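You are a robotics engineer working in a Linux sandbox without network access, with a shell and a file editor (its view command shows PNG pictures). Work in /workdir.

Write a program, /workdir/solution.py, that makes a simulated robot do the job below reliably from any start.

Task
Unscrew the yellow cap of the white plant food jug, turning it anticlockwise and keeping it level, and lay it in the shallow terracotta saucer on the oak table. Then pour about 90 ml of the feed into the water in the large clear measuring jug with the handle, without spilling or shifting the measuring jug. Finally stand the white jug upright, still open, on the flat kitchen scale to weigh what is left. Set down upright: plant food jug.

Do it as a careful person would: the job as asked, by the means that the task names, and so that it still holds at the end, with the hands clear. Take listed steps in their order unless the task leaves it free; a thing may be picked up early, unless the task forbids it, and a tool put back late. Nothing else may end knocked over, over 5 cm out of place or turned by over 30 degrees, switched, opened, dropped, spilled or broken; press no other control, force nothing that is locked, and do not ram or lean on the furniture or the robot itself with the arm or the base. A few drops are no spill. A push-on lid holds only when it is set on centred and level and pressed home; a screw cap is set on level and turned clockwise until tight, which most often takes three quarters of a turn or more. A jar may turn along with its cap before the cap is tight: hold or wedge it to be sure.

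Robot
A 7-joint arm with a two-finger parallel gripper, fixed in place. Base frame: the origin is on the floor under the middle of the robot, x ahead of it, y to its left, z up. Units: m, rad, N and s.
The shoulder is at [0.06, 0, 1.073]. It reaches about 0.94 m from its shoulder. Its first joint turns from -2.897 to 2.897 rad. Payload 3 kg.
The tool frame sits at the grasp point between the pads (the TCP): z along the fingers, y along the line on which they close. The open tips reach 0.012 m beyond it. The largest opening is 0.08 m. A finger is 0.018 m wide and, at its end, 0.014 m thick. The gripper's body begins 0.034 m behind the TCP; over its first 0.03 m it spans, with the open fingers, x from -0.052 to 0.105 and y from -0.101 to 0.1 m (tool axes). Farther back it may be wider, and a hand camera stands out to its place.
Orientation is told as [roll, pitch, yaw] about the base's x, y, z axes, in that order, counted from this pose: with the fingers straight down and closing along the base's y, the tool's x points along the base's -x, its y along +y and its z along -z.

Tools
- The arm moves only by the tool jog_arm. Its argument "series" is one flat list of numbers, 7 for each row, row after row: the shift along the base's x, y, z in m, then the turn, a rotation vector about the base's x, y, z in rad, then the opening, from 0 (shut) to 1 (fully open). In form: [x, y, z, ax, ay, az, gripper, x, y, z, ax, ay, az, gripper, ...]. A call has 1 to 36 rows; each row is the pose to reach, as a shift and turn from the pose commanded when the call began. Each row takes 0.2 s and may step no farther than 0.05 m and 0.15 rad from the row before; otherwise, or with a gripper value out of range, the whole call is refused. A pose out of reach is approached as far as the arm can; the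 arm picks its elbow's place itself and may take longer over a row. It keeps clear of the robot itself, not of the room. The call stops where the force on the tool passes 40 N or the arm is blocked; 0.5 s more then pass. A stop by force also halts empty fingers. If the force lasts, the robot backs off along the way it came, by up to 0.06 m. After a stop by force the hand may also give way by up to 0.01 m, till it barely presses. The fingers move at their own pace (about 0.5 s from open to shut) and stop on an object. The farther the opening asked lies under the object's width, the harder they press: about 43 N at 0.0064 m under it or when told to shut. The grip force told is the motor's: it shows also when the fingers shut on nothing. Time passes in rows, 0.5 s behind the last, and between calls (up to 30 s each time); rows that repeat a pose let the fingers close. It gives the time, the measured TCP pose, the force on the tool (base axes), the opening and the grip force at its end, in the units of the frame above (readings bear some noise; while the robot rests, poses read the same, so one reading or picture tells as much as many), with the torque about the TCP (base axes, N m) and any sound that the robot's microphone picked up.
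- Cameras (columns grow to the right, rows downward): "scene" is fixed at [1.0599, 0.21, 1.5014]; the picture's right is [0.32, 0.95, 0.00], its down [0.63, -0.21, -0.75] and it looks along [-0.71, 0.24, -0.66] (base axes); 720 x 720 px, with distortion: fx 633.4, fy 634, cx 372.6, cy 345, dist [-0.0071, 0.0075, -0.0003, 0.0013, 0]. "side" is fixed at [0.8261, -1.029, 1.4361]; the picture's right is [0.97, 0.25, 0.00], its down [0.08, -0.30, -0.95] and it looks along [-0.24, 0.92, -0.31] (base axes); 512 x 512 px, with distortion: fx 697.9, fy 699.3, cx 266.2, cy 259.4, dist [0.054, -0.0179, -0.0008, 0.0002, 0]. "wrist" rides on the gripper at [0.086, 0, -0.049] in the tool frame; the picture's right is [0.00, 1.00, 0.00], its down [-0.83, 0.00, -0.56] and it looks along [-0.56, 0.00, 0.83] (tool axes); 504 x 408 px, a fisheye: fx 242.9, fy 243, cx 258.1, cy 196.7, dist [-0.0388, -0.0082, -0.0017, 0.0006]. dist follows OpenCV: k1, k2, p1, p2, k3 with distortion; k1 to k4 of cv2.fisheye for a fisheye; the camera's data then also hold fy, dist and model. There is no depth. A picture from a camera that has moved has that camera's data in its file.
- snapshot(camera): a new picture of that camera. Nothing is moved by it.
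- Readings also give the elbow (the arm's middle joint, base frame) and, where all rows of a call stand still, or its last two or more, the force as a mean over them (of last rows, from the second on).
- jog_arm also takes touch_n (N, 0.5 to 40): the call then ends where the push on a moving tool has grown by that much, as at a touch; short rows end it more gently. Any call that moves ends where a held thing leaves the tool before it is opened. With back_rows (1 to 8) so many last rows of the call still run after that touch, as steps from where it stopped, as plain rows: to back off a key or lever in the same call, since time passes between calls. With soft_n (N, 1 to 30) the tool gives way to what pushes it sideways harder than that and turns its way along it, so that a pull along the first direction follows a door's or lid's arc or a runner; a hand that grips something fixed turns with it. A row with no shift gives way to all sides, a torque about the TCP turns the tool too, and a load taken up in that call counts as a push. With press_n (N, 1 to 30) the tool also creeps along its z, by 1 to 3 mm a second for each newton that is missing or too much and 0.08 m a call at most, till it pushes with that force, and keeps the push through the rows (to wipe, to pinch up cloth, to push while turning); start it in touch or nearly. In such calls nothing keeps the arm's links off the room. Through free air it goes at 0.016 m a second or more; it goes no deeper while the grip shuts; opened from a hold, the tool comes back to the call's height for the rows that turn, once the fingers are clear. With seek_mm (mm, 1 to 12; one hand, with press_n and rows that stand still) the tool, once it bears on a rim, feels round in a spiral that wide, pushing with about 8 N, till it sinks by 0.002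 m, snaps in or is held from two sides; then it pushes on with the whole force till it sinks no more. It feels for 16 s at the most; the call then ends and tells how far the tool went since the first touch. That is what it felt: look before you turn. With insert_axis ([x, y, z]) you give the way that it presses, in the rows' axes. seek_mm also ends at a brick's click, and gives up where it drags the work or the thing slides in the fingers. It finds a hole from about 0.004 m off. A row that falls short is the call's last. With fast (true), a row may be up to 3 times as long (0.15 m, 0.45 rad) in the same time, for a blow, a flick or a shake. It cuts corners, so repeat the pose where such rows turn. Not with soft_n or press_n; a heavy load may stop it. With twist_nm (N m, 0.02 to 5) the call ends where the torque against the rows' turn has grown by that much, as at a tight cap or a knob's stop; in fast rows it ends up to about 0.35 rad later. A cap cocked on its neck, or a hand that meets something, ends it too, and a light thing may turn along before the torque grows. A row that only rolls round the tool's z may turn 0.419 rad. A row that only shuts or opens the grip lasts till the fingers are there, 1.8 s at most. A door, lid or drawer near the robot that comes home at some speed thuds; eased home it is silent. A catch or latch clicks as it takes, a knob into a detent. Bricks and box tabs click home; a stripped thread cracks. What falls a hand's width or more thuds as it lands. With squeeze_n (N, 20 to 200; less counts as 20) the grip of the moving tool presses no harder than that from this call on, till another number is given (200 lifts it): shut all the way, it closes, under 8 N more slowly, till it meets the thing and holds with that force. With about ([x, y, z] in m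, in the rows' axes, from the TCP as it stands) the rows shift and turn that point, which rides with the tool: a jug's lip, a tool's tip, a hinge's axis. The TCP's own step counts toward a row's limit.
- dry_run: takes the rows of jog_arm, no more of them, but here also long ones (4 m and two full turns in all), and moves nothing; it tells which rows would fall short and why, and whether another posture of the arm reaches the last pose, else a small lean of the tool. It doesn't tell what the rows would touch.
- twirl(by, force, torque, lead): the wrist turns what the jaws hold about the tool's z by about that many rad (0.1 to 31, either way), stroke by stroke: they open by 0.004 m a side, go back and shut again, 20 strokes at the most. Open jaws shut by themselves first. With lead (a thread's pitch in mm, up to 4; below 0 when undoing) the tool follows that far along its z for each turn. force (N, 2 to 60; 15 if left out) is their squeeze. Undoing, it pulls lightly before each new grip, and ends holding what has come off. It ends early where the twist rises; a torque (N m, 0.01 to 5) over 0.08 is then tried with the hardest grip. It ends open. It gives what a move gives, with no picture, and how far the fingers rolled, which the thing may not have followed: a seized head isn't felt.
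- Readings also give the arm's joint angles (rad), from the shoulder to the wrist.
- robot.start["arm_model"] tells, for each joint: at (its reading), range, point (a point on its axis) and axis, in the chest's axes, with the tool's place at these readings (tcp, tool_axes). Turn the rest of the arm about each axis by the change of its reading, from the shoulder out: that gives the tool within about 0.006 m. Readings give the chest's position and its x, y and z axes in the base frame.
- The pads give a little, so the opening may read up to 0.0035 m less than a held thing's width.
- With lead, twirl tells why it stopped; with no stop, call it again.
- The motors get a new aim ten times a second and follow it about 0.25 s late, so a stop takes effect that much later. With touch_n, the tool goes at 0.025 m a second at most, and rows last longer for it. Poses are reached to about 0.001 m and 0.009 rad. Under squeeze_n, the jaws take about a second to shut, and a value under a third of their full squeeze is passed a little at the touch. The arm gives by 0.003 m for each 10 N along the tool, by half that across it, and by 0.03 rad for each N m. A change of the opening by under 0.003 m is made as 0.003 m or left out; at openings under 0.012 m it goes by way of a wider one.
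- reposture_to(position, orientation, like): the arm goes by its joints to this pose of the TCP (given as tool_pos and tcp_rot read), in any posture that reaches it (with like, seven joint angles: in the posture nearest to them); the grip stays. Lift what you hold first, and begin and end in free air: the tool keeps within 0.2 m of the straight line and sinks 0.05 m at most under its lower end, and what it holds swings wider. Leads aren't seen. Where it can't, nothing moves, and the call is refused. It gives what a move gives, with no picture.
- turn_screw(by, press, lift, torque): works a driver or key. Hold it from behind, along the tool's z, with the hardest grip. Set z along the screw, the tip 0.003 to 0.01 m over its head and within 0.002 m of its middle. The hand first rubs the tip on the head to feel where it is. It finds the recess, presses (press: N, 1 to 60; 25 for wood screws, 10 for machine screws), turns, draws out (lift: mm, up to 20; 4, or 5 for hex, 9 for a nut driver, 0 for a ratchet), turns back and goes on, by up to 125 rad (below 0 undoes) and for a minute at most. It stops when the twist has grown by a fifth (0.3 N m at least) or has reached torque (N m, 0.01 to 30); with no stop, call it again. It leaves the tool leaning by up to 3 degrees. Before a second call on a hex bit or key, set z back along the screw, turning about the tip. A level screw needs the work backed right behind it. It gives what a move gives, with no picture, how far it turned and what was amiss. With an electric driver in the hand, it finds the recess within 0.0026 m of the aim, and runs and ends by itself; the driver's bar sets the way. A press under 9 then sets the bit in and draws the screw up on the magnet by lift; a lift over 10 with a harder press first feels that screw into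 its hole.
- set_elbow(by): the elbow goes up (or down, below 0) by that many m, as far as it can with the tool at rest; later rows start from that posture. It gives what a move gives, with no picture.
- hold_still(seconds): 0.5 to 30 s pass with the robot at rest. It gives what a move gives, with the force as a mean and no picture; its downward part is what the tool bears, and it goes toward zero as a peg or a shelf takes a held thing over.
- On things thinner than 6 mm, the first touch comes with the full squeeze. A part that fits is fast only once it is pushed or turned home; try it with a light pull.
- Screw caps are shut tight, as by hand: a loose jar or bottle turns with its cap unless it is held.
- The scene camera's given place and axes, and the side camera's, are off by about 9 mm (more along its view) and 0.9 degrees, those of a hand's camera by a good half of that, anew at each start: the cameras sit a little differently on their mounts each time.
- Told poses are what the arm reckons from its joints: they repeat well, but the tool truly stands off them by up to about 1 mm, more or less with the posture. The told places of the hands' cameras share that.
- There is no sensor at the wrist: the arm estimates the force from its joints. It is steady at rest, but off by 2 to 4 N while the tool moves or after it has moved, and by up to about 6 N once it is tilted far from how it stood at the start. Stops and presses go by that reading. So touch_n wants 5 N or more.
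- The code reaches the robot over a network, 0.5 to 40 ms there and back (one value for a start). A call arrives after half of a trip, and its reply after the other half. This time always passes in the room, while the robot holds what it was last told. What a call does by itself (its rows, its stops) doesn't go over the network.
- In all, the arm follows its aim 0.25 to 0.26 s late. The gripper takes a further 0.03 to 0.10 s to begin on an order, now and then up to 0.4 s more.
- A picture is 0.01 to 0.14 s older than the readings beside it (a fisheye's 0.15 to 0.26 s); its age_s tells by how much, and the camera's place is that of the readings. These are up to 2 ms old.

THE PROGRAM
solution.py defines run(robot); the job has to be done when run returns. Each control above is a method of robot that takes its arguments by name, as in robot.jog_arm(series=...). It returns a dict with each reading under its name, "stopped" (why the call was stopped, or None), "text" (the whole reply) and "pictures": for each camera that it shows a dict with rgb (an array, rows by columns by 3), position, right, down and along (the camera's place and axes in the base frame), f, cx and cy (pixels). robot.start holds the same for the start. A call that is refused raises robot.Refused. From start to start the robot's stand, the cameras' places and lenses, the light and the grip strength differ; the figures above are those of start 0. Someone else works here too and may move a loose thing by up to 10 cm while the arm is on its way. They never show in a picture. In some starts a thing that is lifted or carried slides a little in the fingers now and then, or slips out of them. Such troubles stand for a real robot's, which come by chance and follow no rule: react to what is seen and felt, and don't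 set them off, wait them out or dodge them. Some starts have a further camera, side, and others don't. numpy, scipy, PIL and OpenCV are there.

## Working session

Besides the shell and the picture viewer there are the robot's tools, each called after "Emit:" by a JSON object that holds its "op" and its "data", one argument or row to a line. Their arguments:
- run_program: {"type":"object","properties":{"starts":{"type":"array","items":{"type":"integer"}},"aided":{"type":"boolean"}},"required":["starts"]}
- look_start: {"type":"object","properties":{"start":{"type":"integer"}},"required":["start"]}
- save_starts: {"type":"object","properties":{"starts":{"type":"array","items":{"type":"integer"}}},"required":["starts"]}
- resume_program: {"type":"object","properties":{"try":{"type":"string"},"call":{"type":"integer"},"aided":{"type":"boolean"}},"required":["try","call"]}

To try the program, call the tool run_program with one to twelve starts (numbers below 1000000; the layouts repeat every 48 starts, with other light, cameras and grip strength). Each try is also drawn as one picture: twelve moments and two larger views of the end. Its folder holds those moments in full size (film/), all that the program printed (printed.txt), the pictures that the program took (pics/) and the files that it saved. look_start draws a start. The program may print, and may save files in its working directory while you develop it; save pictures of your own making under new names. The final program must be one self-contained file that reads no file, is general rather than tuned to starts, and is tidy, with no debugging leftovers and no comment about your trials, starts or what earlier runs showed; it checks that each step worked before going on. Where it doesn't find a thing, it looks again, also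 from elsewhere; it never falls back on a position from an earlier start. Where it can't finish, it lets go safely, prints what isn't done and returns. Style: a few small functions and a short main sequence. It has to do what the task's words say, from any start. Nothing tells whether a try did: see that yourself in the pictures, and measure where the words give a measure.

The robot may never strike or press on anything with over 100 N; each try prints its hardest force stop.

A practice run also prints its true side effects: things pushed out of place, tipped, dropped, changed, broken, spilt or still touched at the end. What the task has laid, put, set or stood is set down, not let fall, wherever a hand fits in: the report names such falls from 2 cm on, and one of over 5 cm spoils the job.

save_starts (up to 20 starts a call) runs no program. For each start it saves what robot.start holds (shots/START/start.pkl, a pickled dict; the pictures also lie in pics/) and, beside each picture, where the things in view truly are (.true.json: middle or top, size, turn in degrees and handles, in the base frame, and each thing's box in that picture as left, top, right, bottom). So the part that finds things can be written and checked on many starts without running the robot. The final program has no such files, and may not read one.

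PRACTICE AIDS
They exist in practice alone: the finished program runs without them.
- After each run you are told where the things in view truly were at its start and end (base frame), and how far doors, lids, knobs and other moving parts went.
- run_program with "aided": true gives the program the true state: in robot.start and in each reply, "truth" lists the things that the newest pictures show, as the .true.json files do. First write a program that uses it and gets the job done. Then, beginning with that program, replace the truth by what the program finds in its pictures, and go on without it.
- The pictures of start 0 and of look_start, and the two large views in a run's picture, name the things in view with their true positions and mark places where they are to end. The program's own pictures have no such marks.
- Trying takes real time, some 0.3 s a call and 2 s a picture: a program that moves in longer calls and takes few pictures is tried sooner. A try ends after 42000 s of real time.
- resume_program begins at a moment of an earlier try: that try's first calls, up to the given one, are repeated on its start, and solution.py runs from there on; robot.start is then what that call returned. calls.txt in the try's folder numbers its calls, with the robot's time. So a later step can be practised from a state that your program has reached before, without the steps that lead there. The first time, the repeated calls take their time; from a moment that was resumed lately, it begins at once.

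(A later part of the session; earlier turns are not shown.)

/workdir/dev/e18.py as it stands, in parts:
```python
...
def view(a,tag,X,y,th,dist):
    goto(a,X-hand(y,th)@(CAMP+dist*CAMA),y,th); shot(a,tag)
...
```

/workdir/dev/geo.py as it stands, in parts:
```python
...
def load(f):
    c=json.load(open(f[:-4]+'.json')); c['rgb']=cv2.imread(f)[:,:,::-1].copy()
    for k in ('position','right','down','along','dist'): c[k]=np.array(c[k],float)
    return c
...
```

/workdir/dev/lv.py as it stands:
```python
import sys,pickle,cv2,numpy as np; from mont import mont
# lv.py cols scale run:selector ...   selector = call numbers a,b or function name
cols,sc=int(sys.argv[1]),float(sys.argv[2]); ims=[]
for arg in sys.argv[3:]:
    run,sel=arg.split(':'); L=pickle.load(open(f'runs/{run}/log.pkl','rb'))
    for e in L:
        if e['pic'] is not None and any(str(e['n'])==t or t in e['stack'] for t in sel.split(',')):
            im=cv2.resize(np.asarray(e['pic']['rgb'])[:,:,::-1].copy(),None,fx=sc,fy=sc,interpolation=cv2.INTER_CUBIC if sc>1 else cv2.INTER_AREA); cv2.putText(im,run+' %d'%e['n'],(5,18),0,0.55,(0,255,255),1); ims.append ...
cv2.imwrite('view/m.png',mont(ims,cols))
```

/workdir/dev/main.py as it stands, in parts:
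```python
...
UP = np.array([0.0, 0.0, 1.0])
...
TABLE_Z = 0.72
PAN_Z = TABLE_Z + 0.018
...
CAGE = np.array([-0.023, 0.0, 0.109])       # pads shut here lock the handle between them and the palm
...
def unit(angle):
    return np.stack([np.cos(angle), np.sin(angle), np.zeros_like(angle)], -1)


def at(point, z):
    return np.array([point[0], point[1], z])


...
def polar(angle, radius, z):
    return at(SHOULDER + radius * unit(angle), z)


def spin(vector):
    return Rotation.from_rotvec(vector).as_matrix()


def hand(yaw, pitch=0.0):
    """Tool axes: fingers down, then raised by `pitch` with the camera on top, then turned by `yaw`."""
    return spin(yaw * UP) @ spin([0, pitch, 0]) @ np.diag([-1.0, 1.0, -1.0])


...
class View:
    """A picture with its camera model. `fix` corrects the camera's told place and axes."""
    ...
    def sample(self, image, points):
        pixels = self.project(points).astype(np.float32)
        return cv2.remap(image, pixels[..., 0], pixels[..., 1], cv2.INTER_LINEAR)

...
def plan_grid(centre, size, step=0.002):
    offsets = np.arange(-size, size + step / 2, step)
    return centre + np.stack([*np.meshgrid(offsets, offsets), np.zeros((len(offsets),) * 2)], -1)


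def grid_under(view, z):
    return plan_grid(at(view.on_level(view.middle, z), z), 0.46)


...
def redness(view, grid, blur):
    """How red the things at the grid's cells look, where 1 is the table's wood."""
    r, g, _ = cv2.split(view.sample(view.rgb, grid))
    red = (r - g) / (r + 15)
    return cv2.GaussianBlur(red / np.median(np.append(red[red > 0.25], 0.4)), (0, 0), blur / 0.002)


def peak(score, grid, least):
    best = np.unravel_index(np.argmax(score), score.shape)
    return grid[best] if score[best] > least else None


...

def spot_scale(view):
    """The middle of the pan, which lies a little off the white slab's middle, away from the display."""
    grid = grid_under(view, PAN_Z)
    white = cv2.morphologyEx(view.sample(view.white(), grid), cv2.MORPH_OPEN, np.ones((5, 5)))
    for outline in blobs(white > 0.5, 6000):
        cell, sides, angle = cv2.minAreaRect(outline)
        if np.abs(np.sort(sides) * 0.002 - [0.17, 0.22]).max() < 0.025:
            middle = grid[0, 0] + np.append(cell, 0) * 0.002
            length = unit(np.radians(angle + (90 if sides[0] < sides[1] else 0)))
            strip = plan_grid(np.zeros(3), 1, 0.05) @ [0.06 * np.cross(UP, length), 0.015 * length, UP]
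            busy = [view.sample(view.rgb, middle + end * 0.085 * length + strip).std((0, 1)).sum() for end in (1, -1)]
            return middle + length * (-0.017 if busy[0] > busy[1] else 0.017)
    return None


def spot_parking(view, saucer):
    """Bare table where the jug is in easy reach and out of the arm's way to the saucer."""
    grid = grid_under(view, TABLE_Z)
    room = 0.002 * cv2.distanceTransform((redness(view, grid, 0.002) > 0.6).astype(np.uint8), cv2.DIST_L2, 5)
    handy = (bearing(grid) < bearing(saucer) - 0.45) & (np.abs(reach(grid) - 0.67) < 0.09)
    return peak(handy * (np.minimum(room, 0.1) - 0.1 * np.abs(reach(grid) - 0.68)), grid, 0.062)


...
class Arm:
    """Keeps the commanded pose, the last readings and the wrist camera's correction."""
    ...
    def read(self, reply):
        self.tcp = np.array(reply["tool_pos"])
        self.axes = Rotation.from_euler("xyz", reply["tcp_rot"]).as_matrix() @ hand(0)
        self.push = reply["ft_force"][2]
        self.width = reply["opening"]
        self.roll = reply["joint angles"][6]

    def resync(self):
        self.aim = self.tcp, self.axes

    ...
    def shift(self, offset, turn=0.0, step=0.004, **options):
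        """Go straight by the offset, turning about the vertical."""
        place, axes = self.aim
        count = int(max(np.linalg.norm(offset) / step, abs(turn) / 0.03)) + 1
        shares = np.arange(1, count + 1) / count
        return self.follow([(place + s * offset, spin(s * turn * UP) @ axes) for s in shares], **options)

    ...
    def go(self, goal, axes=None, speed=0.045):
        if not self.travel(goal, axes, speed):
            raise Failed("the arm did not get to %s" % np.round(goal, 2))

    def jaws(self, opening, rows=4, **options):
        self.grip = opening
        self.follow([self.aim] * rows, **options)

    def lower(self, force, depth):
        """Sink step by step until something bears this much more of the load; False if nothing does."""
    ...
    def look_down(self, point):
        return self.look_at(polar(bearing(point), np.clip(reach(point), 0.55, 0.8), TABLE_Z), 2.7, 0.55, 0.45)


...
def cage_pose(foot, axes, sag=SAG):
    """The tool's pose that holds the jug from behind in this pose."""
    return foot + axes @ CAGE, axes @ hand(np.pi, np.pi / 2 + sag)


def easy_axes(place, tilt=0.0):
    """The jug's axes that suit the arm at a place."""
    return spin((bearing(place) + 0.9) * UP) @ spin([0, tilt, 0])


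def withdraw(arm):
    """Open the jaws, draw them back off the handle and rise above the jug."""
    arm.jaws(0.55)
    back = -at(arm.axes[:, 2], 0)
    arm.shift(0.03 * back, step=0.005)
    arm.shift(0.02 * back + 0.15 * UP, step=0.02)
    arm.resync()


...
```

Emit:
{"op": "run_program", "data": {
  "starts": [0,1,2,3,4,5,10,137],
  "aided": true
}}

```text
start 0: the program ran to its end; ended at 160 s after 84 calls; force stops 0; side effects: none; picture: runs/032_start0/film.png
truly, at the start (base frame, m): plant food jug middle [0.46, 0.531, 0.845], turned -45.0 degrees; measuring jug middle [0.235, 0.743, 0.792], turned 85.0 degrees; kitchen scale pan top [0.663, 0.38, 0.738], turned -45.0 degrees; lid middle [0.46, 0.531, 0.931], turned -45.0 degrees
truly, at the end (base frame, m): plant food jug middle [0.738, 0.194, 0.813], turned -113.0 degrees; measuring jug middle [0.235, 0.743, 0.792], turned 85.0 degrees; kitchen scale pan top [0.663, 0.38, 0.738], turned -45.0 degrees; kitchen scale tare button middle [0.629, 0.268, 0.739], slid to -0.0 (shut 0.0, open 0.002); kitchen scale middle [0.651, 0.368, 0.729], turned -45.0 degrees; lid middle [0.651, 0.4, 0.749], turned -106.0 degrees; magnifying glass middle [0.976, 0.332, 0.729], turned 47.0 degrees
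truly, parts that move: kitchen scale tare button slides from 0 (shut) to 2 (open) mm: -0 at the start, -0 to -0 on the way, -0 at the end
still [-2.1 -1.8  0. ] 206
Not finished: the arm did not get to [0.62 0.4  1.08]

start 1: the program ran to its end; ended at 168 s after 86 calls; force stops 0; side effects: plant food is still touched; picture: runs/032_start1/film.png
truly, at the start (base frame, m): plant food jug middle [0.424, 0.495, 0.845], turned -45.0 degrees; measuring jug middle [0.199, 0.708, 0.792], turned 85.0 degrees; kitchen scale pan top [0.628, 0.345, 0.738], turned -45.0 degrees; lid middle [0.424, 0.496, 0.931], turned -45.0 degrees; right work glove middle [0.442, 0.511, 0.744], turned -38.0 degrees; left work glove middle [0.407, 0.484, 0.728], turned -45.0 degrees; kitchen scale middle [0.615, 0.332, 0.729], turned -45.0 degrees; wooden dibber middle [0.506, 0.602, 0.726], turned -45.0 degrees; kitchen scale tare button middle [0.593, 0.233, 0.739], slid to -0.0 (shut 0.0, open 0.002)
truly, at the end (base frame, m): plant food jug middle [0.694, 0.189, 0.977], turned -40.0 degrees; measuring jug middle [0.199, 0.708, 0.792], turned 85.0 degrees; kitchen scale pan top [0.628, 0.345, 0.738], turned -45.0 degrees; kitchen scale tare button middle [0.593, 0.233, 0.739], slid to -0.0 (shut 0.0, open 0.002); kitchen scale middle [0.615, 0.332, 0.729], turned -45.0 degrees; lid middle [0.623, 0.37, 0.749], turned -108.0 degrees
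truly, parts that move: kitchen scale tare button slides from 0 (shut) to 2 (open) mm: -0 at the start, -0 to -0 on the way, -0 at the end; small spray bottle trigger turns from 0 (shut) to 20 (open) degrees: -0 at the start, -0 to -0 on the way, -0 at the end
still [-2.3  0.2  0. ] 203
JUG TILTED ['run', 'run', 'lay_cap_in_saucer', 'pick_up_cap', 'locate', 'look_down', 'look_at', 'go', 'travel', 'follow']

start 2: the program ran to its end; ended at 197 s after 100 calls; force stops 0; side effects: plant food is still touched; picture: runs/032_start2/film.png
truly, at the start (base frame, m): plant food jug middle [0.353, 0.566, 0.845], turned -45.0 degrees; measuring jug middle [0.128, 0.778, 0.792], turned 85.0 degrees; kitchen scale pan top [0.557, 0.416, 0.738], turned -45.0 degrees; lid middle [0.353, 0.566, 0.931], turned -45.0 degrees
truly, at the end (base frame, m): plant food jug middle [0.609, 0.23, 0.975], turned -29.0 degrees; measuring jug middle [0.128, 0.778, 0.792], turned 85.0 degrees; kitchen scale pan top [0.557, 0.416, 0.738], turned -45.0 degrees; kitchen scale tare button middle [0.522, 0.304, 0.739], slid to -0.0 (shut 0.0, open 0.002); lid middle [0.55, 0.438, 0.749], turned -109.0 degrees; kitchen scale middle [0.544, 0.403, 0.729], turned -45.0 degrees
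truly, parts that move: kitchen scale tare button slides from 0 (shut) to 2 (open) mm: -0 at the start, -0 to -0 on the way, -0 at the end
still [-1.5 -1.4  0. ] 193
JUG TILTED ['run', 'run', 'lay_cap_in_saucer', 'pick_up_cap', 'locate', 'look_down', 'look_at', 'go', 'travel', 'follow']

start 3: the program ran to its end; ended at 166 s after 85 calls; force stops 0; side effects: none; picture: runs/032_start3/film.png
truly, at the start (base frame, m): plant food jug middle [0.424, 0.566, 0.845], turned -45.0 degrees; measuring jug middle [0.199, 0.778, 0.792], turned 85.0 degrees; kitchen scale pan top [0.628, 0.416, 0.738], turned -45.0 degrees; lid middle [0.424, 0.566, 0.931], turned -45.0 degrees; kitchen scale tare button middle [0.593, 0.303, 0.739], slid to -0.0 (shut 0.0, open 0.002); right work glove middle [0.442, 0.582, 0.744], turned -38.0 degrees; left work glove middle [0.407, 0.555, 0.728], turned -45.0 degrees
truly, at the end (base frame, m): plant food jug middle [0.703, 0.233, 0.813], turned -109.0 degrees; measuring jug middle [0.199, 0.778, 0.792], turned 85.0 degrees; kitchen scale pan top [0.628, 0.416, 0.738], turned -45.0 degrees; kitchen scale tare button middle [0.593, 0.303, 0.739], slid to -0.0 (shut 0.0, open 0.002); lid middle [0.623, 0.429, 0.749], turned -109.0 degrees; kitchen scale middle [0.615, 0.403, 0.729], turned -45.0 degrees
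truly, parts that move: kitchen scale tare button slides from 0 (shut) to 2 (open) mm: -0 at the start, -0 to -0 on the way, -0 at the end
still [-0.  -1.8  0. ] 206
Not finished: the arm did not get to [0.59 0.42 1.08]

start 4: the program ran to its end; ended at 163 s after 84 calls; force stops 0; side effects: none; picture: runs/032_start4/film.png
truly, at the start (base frame, m): plant food jug middle [0.353, 0.495, 0.845], turned -45.0 degrees; measuring jug middle [0.128, 0.708, 0.792], turned 85.0 degrees; kitchen scale pan top [0.557, 0.345, 0.738], turned -45.0 degrees; lid middle [0.353, 0.496, 0.931], turned -45.0 degrees
truly, at the end (base frame, m): plant food jug middle [0.709, 0.211, 0.813], turned -111.0 degrees; measuring jug middle [0.128, 0.708, 0.792], turned 85.0 degrees; kitchen scale pan top [0.557, 0.345, 0.738], turned -45.0 degrees; kitchen scale tare button middle [0.522, 0.233, 0.739], slid to -0.0 (shut 0.0, open 0.002); lid middle [0.544, 0.369, 0.749], turned -111.0 degrees; kitchen scale middle [0.544, 0.333, 0.729], turned -45.0 degrees
truly, parts that move: kitchen scale tare button slides from 0 (shut) to 2 (open) mm: -0 at the start, -0 to -0 on the way, -0 at the end; small spray bottle trigger turns from 0 (shut) to 20 (open) degrees: -0 at the start, -0 to -0 on the way, -0 at the end; propagator vent slides from 0 (shut) to 33 (open) mm: 0 at the start, 0 to 0 on the way, 0 at the end
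still [-0.6 -1.7  0. ] 207
Not finished: the arm did not get to [0.51 0.36 1.08]

start 5: the program ran to its end; ended at 173 s after 88 calls; force stops 0; side effects: none; picture: runs/032_start5/film.png
truly, at the start (base frame, m): plant food jug middle [0.389, 0.531, 0.845], turned -45.0 degrees; measuring jug middle [0.164, 0.743, 0.792], turned 85.0 degrees; kitchen scale pan top [0.593, 0.38, 0.738], turned -45.0 degrees; lid middle [0.389, 0.531, 0.931], turned -45.0 degrees
truly, at the end (base frame, m): plant food jug middle [0.712, 0.197, 0.813], turned -112.0 degrees; measuring jug middle [0.164, 0.743, 0.792], turned 85.0 degrees; kitchen scale pan top [0.593, 0.38, 0.738], turned -45.0 degrees; kitchen scale tare button middle [0.558, 0.268, 0.739], slid to -0.0 (shut 0.0, open 0.002); lid middle [0.58, 0.393, 0.749], turned -109.0 degrees; kitchen scale middle [0.58, 0.368, 0.729], turned -45.0 degrees; magnifying glass middle [0.905, 0.332, 0.729], turned 47.0 degrees
truly, parts that move: kitchen scale tare button slides from 0 (shut) to 2 (open) mm: -0 at the start, -0 to -0 on the way, -0 at the end
still [-2.1 -0.8  0. ] 206
Not finished: the arm did not get to [0.55 0.39 1.08]

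start 10: the program ran to its end; ended at 39 s after 16 calls; force stops 0; side effects: none; picture: runs/032_start10/film.png
truly, at the start (base frame, m): plant food jug middle [0.354, 0.495, 0.845], turned -45.0 degrees; measuring jug middle [0.129, 0.708, 0.792], turned 85.0 degrees; kitchen scale pan top [0.557, 0.345, 0.738], turned -45.0 degrees; lid middle [0.354, 0.496, 0.931], turned -45.0 degrees; right work glove middle [0.371, 0.511, 0.744], turned -38.0 degrees; left work glove middle [0.337, 0.484, 0.728], turned -45.0 degrees; wooden dibber middle [0.436, 0.602, 0.726], turned -45.0 degrees
truly, at the end (base frame, m): plant food jug middle [0.354, 0.495, 0.845], turned -45.0 degrees; measuring jug middle [0.129, 0.708, 0.792], turned 85.0 degrees; kitchen scale pan top [0.557, 0.345, 0.738], turned -45.0 degrees
truly, parts that move: kitchen scale tare button slides from 0 (shut) to 2 (open) mm: -0 at the start, -0 to -0 on the way, -0 at the end
Not finished: the scale was not found

start 137: the program ran to its end; ended at 158 s after 81 calls; force stops 0; side effects: none; picture: runs/032_start137/film.png
truly, at the start (base frame, m): plant food jug middle [0.389, 0.531, 0.845], turned -45.0 degrees; measuring jug middle [0.164, 0.743, 0.792], turned 85.0 degrees; kitchen scale pan top [0.593, 0.38, 0.738], turned -45.0 degrees; lid middle [0.389, 0.531, 0.931], turned -45.0 degrees
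truly, at the end (base frame, m): plant food jug middle [0.704, 0.222, 0.813], turned -110.0 degrees; measuring jug middle [0.164, 0.743, 0.792], turned 85.0 degrees; kitchen scale pan top [0.593, 0.38, 0.738], turned -45.0 degrees; kitchen scale tare button middle [0.558, 0.268, 0.739], slid to -0.0 (shut 0.0, open 0.002); lid middle [0.579, 0.395, 0.749], turned -116.0 degrees; kitchen scale middle [0.58, 0.368, 0.729], turned -45.0 degrees
truly, parts that move: kitchen scale tare button slides from 0 (shut) to 2 (open) mm: -0 at the start, -0 to -0 on the way, -0 at the end
still [ 0.2 -1.8  0. ] 207
Not finished: the arm did not get to [0.55 0.39 1.08]
```

```bash
cd /workdir; export PYTHONPATH=$PYTHONPATH:dev; cat > dev/lj.py <<'E'
import sys,pickle,numpy as np
from main import *
np.set_printoptions(precision=1,suppress=True,linewidth=220)
L=pickle.load(open(f'runs/{sys.argv[1]}/log.pkl','rb')); a,b=int(sys.argv[2]),int(sys.argv[3])
for e in L[a-1 if a>0 else a:b or None]:
    r=e['r']; j=e['truth'].get('plant food jug',{}); ax=Rotation.from_euler('xyz',r['tcp_rot']).as_matrix()@hand(0); p=np.array(r['tool_pos'])
    print(e['n'],e['call'][:4],'/'.join(e['stack'][3:-1])[-30:],'t%.0f'%r['t'],p*1e3,'F',np.array(r['ft_force'])@ax,'w%.1f'%(r['opening']*1e3),'pitch %.0f'%np.degrees(np.arccos(-ax[2,2])),'jug',(np.array(j['centre'])-p)@ax*1e3,'z',j['centre'][2],j['tilt'],j['yaw'],('q',np.round(r['joint angles'],1).tolist()) if len(sys.argv)>4 else '')
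E
python dev/lj.py 032_start1 -20 0; echo; python dev/lj.py 032_start2 -8 0; echo; python dev/lj.py 032_start0 -8 0 q; python dev/lv.py 4 0.8 032_start10:locate 032_start0:lift_jug
```

```text
67 snap lift_jug/still_stands t125 [ 505.1  442.3 1020.2] F [-2.2 -0.5  1.6] w45.1 pitch 61 jug [-107.7    1.9  168.5] z 0.845 0 -31.0 
68 jog_ lift_jug/go/travel t128 [480.3 457.8 919.5] F [-4.1 -1.4  1.8] w45.1 pitch 90 jug [-74.5   2.   67.2] z 0.845 0 -31.0 
69 jog_ lift_jug/go/travel t130 [466.3 466.  860. ] F [-3.5 -0.4  2. ] w45.1 pitch 90 jug [-15.    2.7  51. ] z 0.845 0 -31.0 
70 jog_ lift_jug/shift t132 [443.8 482.7 860. ] F [-3.5  1.  -3.3] w44.8 pitch 90 jug [-15.    2.1  24.9] z 0.845 2 -31.0 
71 jog_ lift_jug/jaws t134 [441.8 482.7 859.7] F [-4.2 -0.7 -2. ] w1.9 pitch 90 jug [-14.7   0.6  23.8] z 0.845 1 -33.0 
72 jog_ lift_jug/shift t136 [441.5 483.3 868.7] F [-22.6   0.9   2.3] w0.7 pitch 89 jug [-14.4   1.   24. ] z 0.854 2 -33.0 
73 jog_ lift_jug/shift t137 [441.5 484.  903.3] F [-22.   -0.4   2.6] w0.0 pitch 89 jug [-15.    1.8  23.3] z 0.888 3 -33.0 
74 jog_ stand_jug/go/travel t144 [716.8 115.3 900.7] F [-17.8   1.   -2.7] w0.0 pitch 91 jug [-16.1   1.6  23.7] z 0.885 2 -117.0 
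75 jog_ stand_jug/go/travel t146 [715.6 115.1 835.4] F [-17.4   0.6  -2.1] w0.0 pitch 91 jug [-16.    2.9  23.4] z 0.82 2 -118.0 
76 jog_ stand_jug/lower/shift t147 [716.  114.7 833.4] F [-17.8   0.9  -2.7] w0.0 pitch 92 jug [-16.1   2.3  23.5] z 0.818 1 -118.0 
77 jog_ stand_jug/lower/shift t147 [715.9 114.5 831.3] F [-17.4   1.3  -2.8] w0.0 pitch 92 jug [-16.    2.3  23.8] z 0.816 1 -118.0 
78 jog_ stand_jug/lower/shift t148 [716.1 114.2 829.6] F [-17.1   2.   -2.8] w0.0 pitch 92 jug [-15.3   2.   23.9] z 0.815 1 -118.0 
79 jog_ stand_jug/lower/shift t149 [716.5 114.7 829.1] F [-12.    2.1  -4.1] w0.0 pitch 92 jug [-16.    2.8  23.6] z 0.814 1 -118.0 
80 jog_ stand_jug/lower/shift t150 [716.  113.8 828.3] F [-6.5  1.9 -4.6] w0.0 pitch 93 jug [-15.4   2.4  23.2] z 0.814 0 -118.0 
81 jog_ stand_jug/lower/shift t150 [715.8 113.1 828. ] F [-0.  -0.7 -7.3] w0.0 pitch 93 jug [-15.3   2.3  23.8] z 0.814 0 -117.0 
82 jog_ stand_jug/shift t151 [716.2 113.3 827.9] F [ 2.6 -0.7 -7.6] w0.0 pitch 93 jug [-16.2   2.   23.4] z 0.813 0 -117.0 
83 jog_ stand_jug/withdraw/jaws t158 [715.3 114.7 827.9] F [ 0.6 -1.7 -0.2] w43.3 pitch 93 jug [-16.1  22.3  23.1] z 0.813 0 -117.0 
84 jog_ stand_jug/withdraw/shift t160 [704.1  91.7 827.7] F [4.4 1.5 4.8] w43.7 pitch 93 jug [-15.9  22.5  23.3] z 0.813 0 -117.0 
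85 jog_ stand_jug/withdraw/shift t162 [692.6  69.9 970.5] F [-18.4   2.4  -2. ] w43.7 pitch 92 jug [-16.7  23.2  21.5] z 0.954 5 -117.0 
86 jog_ te/look_down/look_at/go/travel t168 [681.1 148.8 999.8] F [-21.5   0.3   7.1] w79.5 pitch 77 jug [-17.7  39.4  20.8] z 0.977 21 -40.0 

93 jog_ stand_jug/lower/shift t180 [682.2 237.4 829. ] F [-18.1   4.3   0.8] w0.0 pitch 92 jug [-15.7  -0.9  26.1] z 0.814 1 -106.0 
94 jog_ stand_jug/lower/shift t181 [682.2 237.4 829. ] F [-11.    3.7   1.3] w0.0 pitch 92 jug [-15.7  -0.8  26.1] z 0.814 1 -106.0 
95 jog_ stand_jug/lower/shift t182 [682.1 237.5 829. ] F [-1.5  2.5  2.6] w0.0 pitch 92 jug [-15.7  -0.7  26. ] z 0.814 1 -106.0 
96 jog_ stand_jug/shift t182 [682.2 237.6 829. ] F [3.1 2.2 3. ] w0.0 pitch 91 jug [-15.7  -0.8  25.9] z 0.814 1 -106.0 
97 jog_ stand_jug/withdraw/jaws t187 [682.9 235.9 828.8] F [-3.5  6.2 -0.4] w43.2 pitch 91 jug [-16.2 -20.3  26.1] z 0.813 0 -107.0 
98 jog_ stand_jug/withdraw/shift t189 [674.4 213.1 828.7] F [7.1 4.3 7.9] w43.5 pitch 92 jug [-16.5 -20.7  25.5] z 0.813 0 -107.0 
99 jog_ stand_jug/withdraw/shift t191 [666.9 188.7 969.9] F [-20.6   3.1   0.4] w43.5 pitch 91 jug [-19.  -21.4  21.9] z 0.951 8 -107.0 
100 jog_ te/look_down/look_at/go/travel t197 [ 641.2  256.9 1000.1] F [-18.2   1.4   2.6] w80.0 pitch 76 jug [-20.  -39.4  21. ] z 0.975 24 -29.0 

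77 jog_ stand_jug/lower/shift t144 [727.3 170.  828.9] F [-13.7  -4.1  -0.2] w0.0 pitch 92 jug [-15.6   1.   24.9] z 0.814 0 -113.0 ('q', [0.0, 0.9, -0.1, 1.8, 2.0, 1.5, 0.5])
78 jog_ stand_jug/lower/shift t144 [727.2 170.3 828.7] F [-6.  -6.  -0.3] w0.0 pitch 91 jug [-15.3   1.1  24.7] z 0.814 0 -113.0 ('q', [0.0, 0.9, -0.1, 1.8, 2.0, 1.5, 0.5])
79 jog_ stand_jug/shift t145 [727.2 170.5 828.7] F [-0.1 -7.1 -0.6] w0.0 pitch 91 jug [-15.3   0.8  25.5] z 0.814 0 -113.0 ('q', [0.0, 0.9, -0.1, 1.8, 2.0, 1.4, 0.5])
80 jog_ stand_jug/withdraw/jaws t151 [727.1 170.3 828.6] F [ 1.3 -4.2  0.9] w43.8 pitch 92 jug [-16.3   0.8  25.6] z 0.813 0 -113.0 ('q', [0.0, 0.9, -0.1, 1.8, 2.0, 1.5, 0.5])
81 jog_ stand_jug/withdraw/shift t152 [715.9 142.8 824.1] F [-1.2 -2.7  0.2] w43.8 pitch 92 jug [-12.6   0.5  55.4] z 0.813 0 -113.0 ('q', [0.0, 0.9, -0.1, 1.8, 1.9, 1.5, 0.4])
82 jog_ stand_jug/withdraw/shift t155 [708.2 124.7 974.3] F [-0.4 -3.5  0.9] w43.8 pitch 91 jug [-163.2    0.5   71.3] z 0.813 0 -113.0 ('q', [0.0, 0.5, -0.1, 2.0, 1.9, 1.5, 0.6])
83 jog_ te/look_down/look_at/go/travel t159 [698.1 185.3 998.2] F [-3.4 -1.5  2.9] w80.0 pitch 78 jug [-185.7   35.    16.3] z 0.813 0 -113.0 ('q', [-0.0, 1.3, -0.0, 0.5, 1.1, 2.3, 1.1])
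84 jog_ te/look_down/look_at/go/travel t160 [698.3 185.1 998.6] F [-4.1 -1.8  2.7] w80.0 pitch 78 jug [-186.    34.9   16.8] z 0.813 0 -113.0 ('q', [-0.0, 1.3, 0.0, 0.4, 1.1, 2.3, 1.1])
```

View /workdir/view/m.png

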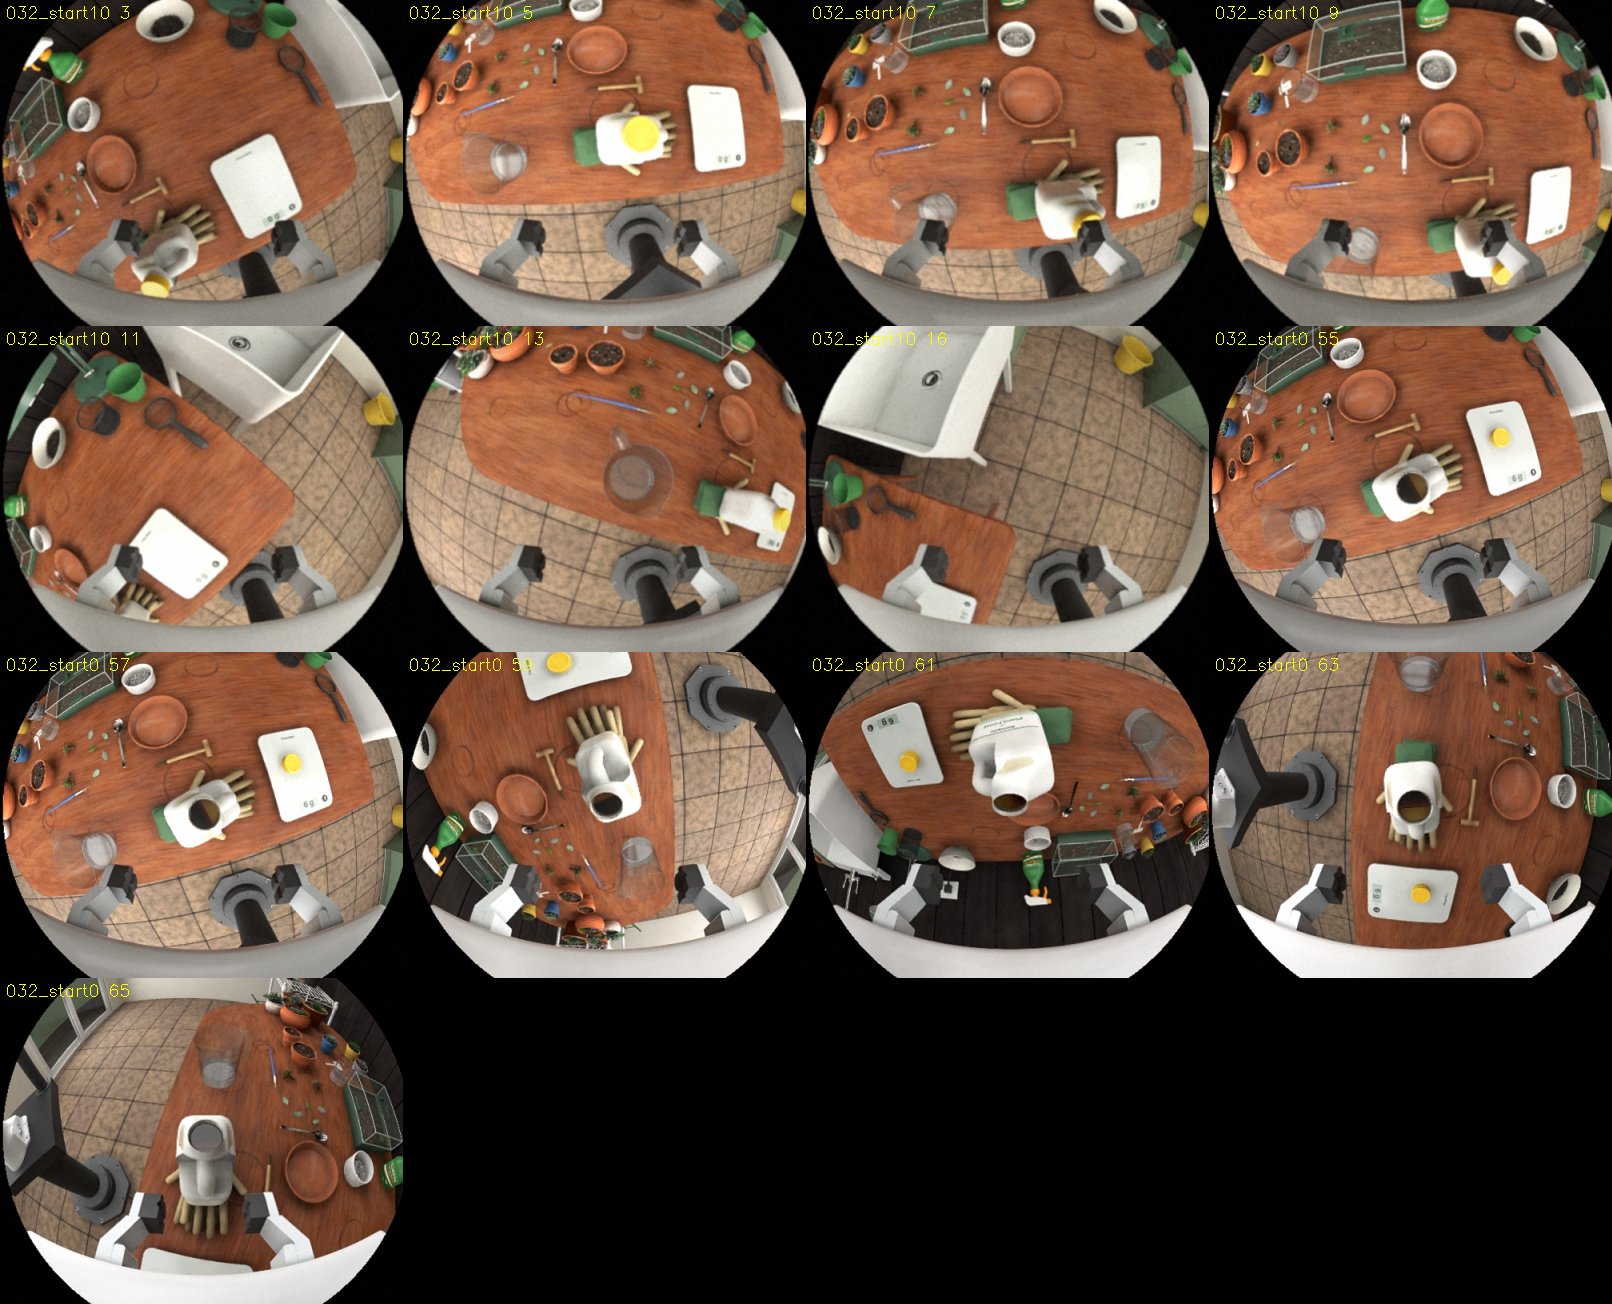

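```bash
cd /workdir; export PYTHONPATH=$PYTHONPATH:dev; python - <<'E'
s=open('dev/main.py').read()
a=s.index('def spot_scale'); b=s.index('def spot_parking')
s=s[:a]+'''def spot_scale(view):
    """The middle of the pan, which lies a little off the middle of a white slab on the wood, away from its display."""
    grid = grid_under(view, PAN_Z)[::2, ::2]
    white, wood = view.sample(view.white(), grid), 1.0 * (redness(view, grid, 0.002) > 0.6)
    angles, scores = np.radians(np.arange(0, 180, 5)), []
    for angle in angles:
        beyond = (np.abs(plan_grid(np.zeros(3), 0.148, 0.004) @ spin(angle * UP)) - [0.11, 0.085, 1]).max(2)
        inside, border = np.abs(beyond + 0.008) < 0.008, np.abs(beyond - 0.01) < 0.008
        scores.append(cv2.filter2D(white, -1, inside / inside.sum()) * cv2.filter2D(wood, -1, border / border.sum()))
    middle = peak(np.max(scores, 0), grid, 0.55)
    if middle is None:
        return None
    length = unit(angles[np.argmax(np.max(scores, (1, 2)))])
    strip = plan_grid(np.zeros(3), 1, 0.05) @ [0.06 * np.cross(UP, length), 0.015 * length, UP]
    busy = [view.sample(view.rgb, middle + end * 0.085 * length + strip).std((0, 1)).sum() for end in (1, -1)]
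    return middle + length * (-0.017 if busy[0] > busy[1] else 0.017)


'''+s[b:]
s=s.replace('''    arm.shift(0.02 * back + 0.15 * UP, step=0.02)
    arm.resync()
''','''    arm.shift(0.02 * back + 0.1 * UP, step=0.02)
    arm.go(arm.tcp + 0.09 * UP, spin(1.0 * np.cross(back, UP)) @ arm.axes)
''')
open('dev/main.py','w').write(s)
E
cat > /tmp/a.py <<'E'
import pickle,sys,glob,time; from main import *
np.set_printoptions(precision=0,suppress=True,linewidth=200)
for run in ['023_start4','032_start10','032_start0','032_start3','023_start2']:
    L=pickle.load(open(f'runs/{run}/log.pkl','rb')); out=[]
    pan=np.array(L[-1]['truth']['kitchen scale pan']['top']); t=time.time(); n=0
    for e in L:
        if e['pic'] is not None and 'look_down' in e['stack']:
            p=spot_scale(View(e['pic'],e['fix'] if e['fix'] is not None else np.zeros(6))); n+=1
            out.append('%d:%s'%(e['n'],'-' if p is None else '%.0f'%(np.linalg.norm(p-pan)*1e3)))
    print(run,' '.join(out),(time.time()-t)/n)
out=[]
for s in range(0,30):
    st=pickle.load(open(f'shots/{s}/start.pkl','rb')); import json
    d=json.load(open(glob.glob(f'shots/{s}/pics/*scene.true.json')[0])); pan=[x['top'] for x in d if x['name']=='kitchen scale pan']
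    p=spot_scale(View(st['pictures']['scene'])); out.append('-' if p is None else '%.0f'%(np.linalg.norm(p-pan[0])*1e3) if pan else '?')
print(out)
E
python /tmp/a.py
cat > dev/e26.py <<'E'

# ---- experiment: partly shut cage, cap on
np.set_printoptions(precision=1, suppress=True, linewidth=200)
LAY=np.array([(0.46,0.531),(0.424,0.495),(0.353,0.566),(0.424,0.566),(0.353,0.495),(0.389,0.531)])
TR={}
def tru(arm):
    r=arm.robot.snapshot(camera='wrist')
    for x in r['truth']: TR[x['name']]=x
    return TR['plant food jug']
def rel(arm):
    j=tru(arm); return np.r_[(np.array(j['centre'])-arm.tcp)@arm.axes*1e3, j['tilt'], np.degrees(np.arcsin(-arm.axes[2,2])), arm.width*1e3]
def run(robot):
    arm=Arm(robot)
    if not any(x['name']=='lid' for x in robot.start['truth']): arm.look_down(polar(0.95,0.65,TABLE_Z))
    J=np.array(tru(arm)['centre']); lay=int(np.argmin(np.linalg.norm(LAY-J[:2],axis=1)))
    place=at(J,TABLE_Z)+0.45*unit(np.radians(-45))-0.02*unit(np.radians(45))
    plan=[(12,109),(16,109),(8,109),(12,104),(14,113),(5,109)]; plan=plan[lay:]+plan[:lay]
    for k,(w,h) in enumerate(plan[:5]):
        j=tru(arm); foot,axes=at(j['centre'],j['centre'][2]-0.0935), spin(np.radians(j['yaw']+180)*UP)
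        CAGE[2]=h*1e-3; (grip,ga),ahead=cage_pose(foot,axes,sag=0.0),axes[:,0]; arm.grip=0.55
        if k==0: arm.go(grip-0.075*ahead+0.16*UP,spin(0.5*axes[:,1])@ga); arm.go(grip-0.045*ahead+0.06*UP,ga)
        arm.go(grip-0.03*ahead,ga,speed=0.025); arm.shift(grip+0.001*ahead-arm.tcp)
        arm.jaws(w/80,rows=6,squeeze_n=200); a=rel(arm); arm.shift(0.047*UP,step=0.005); b=rel(arm)
        arm.go(*cage_pose(at(place,TABLE_Z+0.1),easy_axes(place)),speed=0.028)
        arm.go(*cage_pose(at(place,TABLE_Z+0.18),easy_axes(place,1.05)),speed=0.04); c=rel(arm)
        arm.go(*cage_pose(at(place,TABLE_Z+0.1),easy_axes(place)),speed=0.04); d=rel(arm)
        arm.go(*cage_pose(place+0.012*UP,easy_axes(place)),speed=0.03); arm.lower(13,0.035); arm.shift(-0.0015*UP)
        e=rel(arm); t=robot.hold_still(seconds=0.5)['t']; arm.jaws(0.55); f=rel(arm); t=robot.hold_still(seconds=0.5)['t']-t
        print('w%d h%d'%(w,h),'shut',a[[0,2,3,5]],'lift',b[[0,2,3,5]],'tilted',c[[0,2]],'%.0f'%(c[3]-c[4]),'back',d[[0,2,3]],'open y %.0f t %.0f'%(f[1],t))
        if abs(f[1])>8:
            side=np.sign(f[1])*arm.axes[:,1]
            for press in (0.005,0.009):
                arm.shift(-press*UP); F=arm.push; arm.shift(0.012*side,step=0.002); arm.shift(press*UP); f=rel(arm); print('   unstick %.0f'%F,f[:4])
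                if abs(f[1])<15: break
            else: return
        arm.shift(-0.035*at(arm.axes[:,2],0),step=0.005); arm.resync()
E
cat dev/main.py dev/e26.py > solution.py
```

```text
023_start4 3:6 5:7 18:7 20:- 22:5 59:3 61:4 113:8 115:8 117:- 119:5 121:5 123:8 125:- 127:- 130:- 0.2960156202316284
032_start10 3:4 5:9 7:8 9:9 11:36 13:- 16:- 0.30309983662196566
032_start0 3:3 5:4 7:10 9:8 49:8 51:11 53:5 55:7 57:8 0.2763642999860976
032_start3 3:6 5:6 7:6 9:7 50:3 52:7 54:5 56:4 58:5 0.24441769387986925
023_start2 3:5 5:7 18:5 20:11 22:36 59:3 61:4 113:13 115:12 117:- 119:4 121:2 123:3 125:2 0.28923891271863666Traceback (most recent call last):
  File "/tmp/a.py", line 14, in <module>
    d=json.load(open(glob.glob(f'shots/{s}/pics/*scene.true.json')[0])); pan=[x['top'] for x in d if x['name']=='kitchen scale pan']
                                                                                                     ~^^^^^^^^
TypeError: string indices must be integers, not 'str'
```

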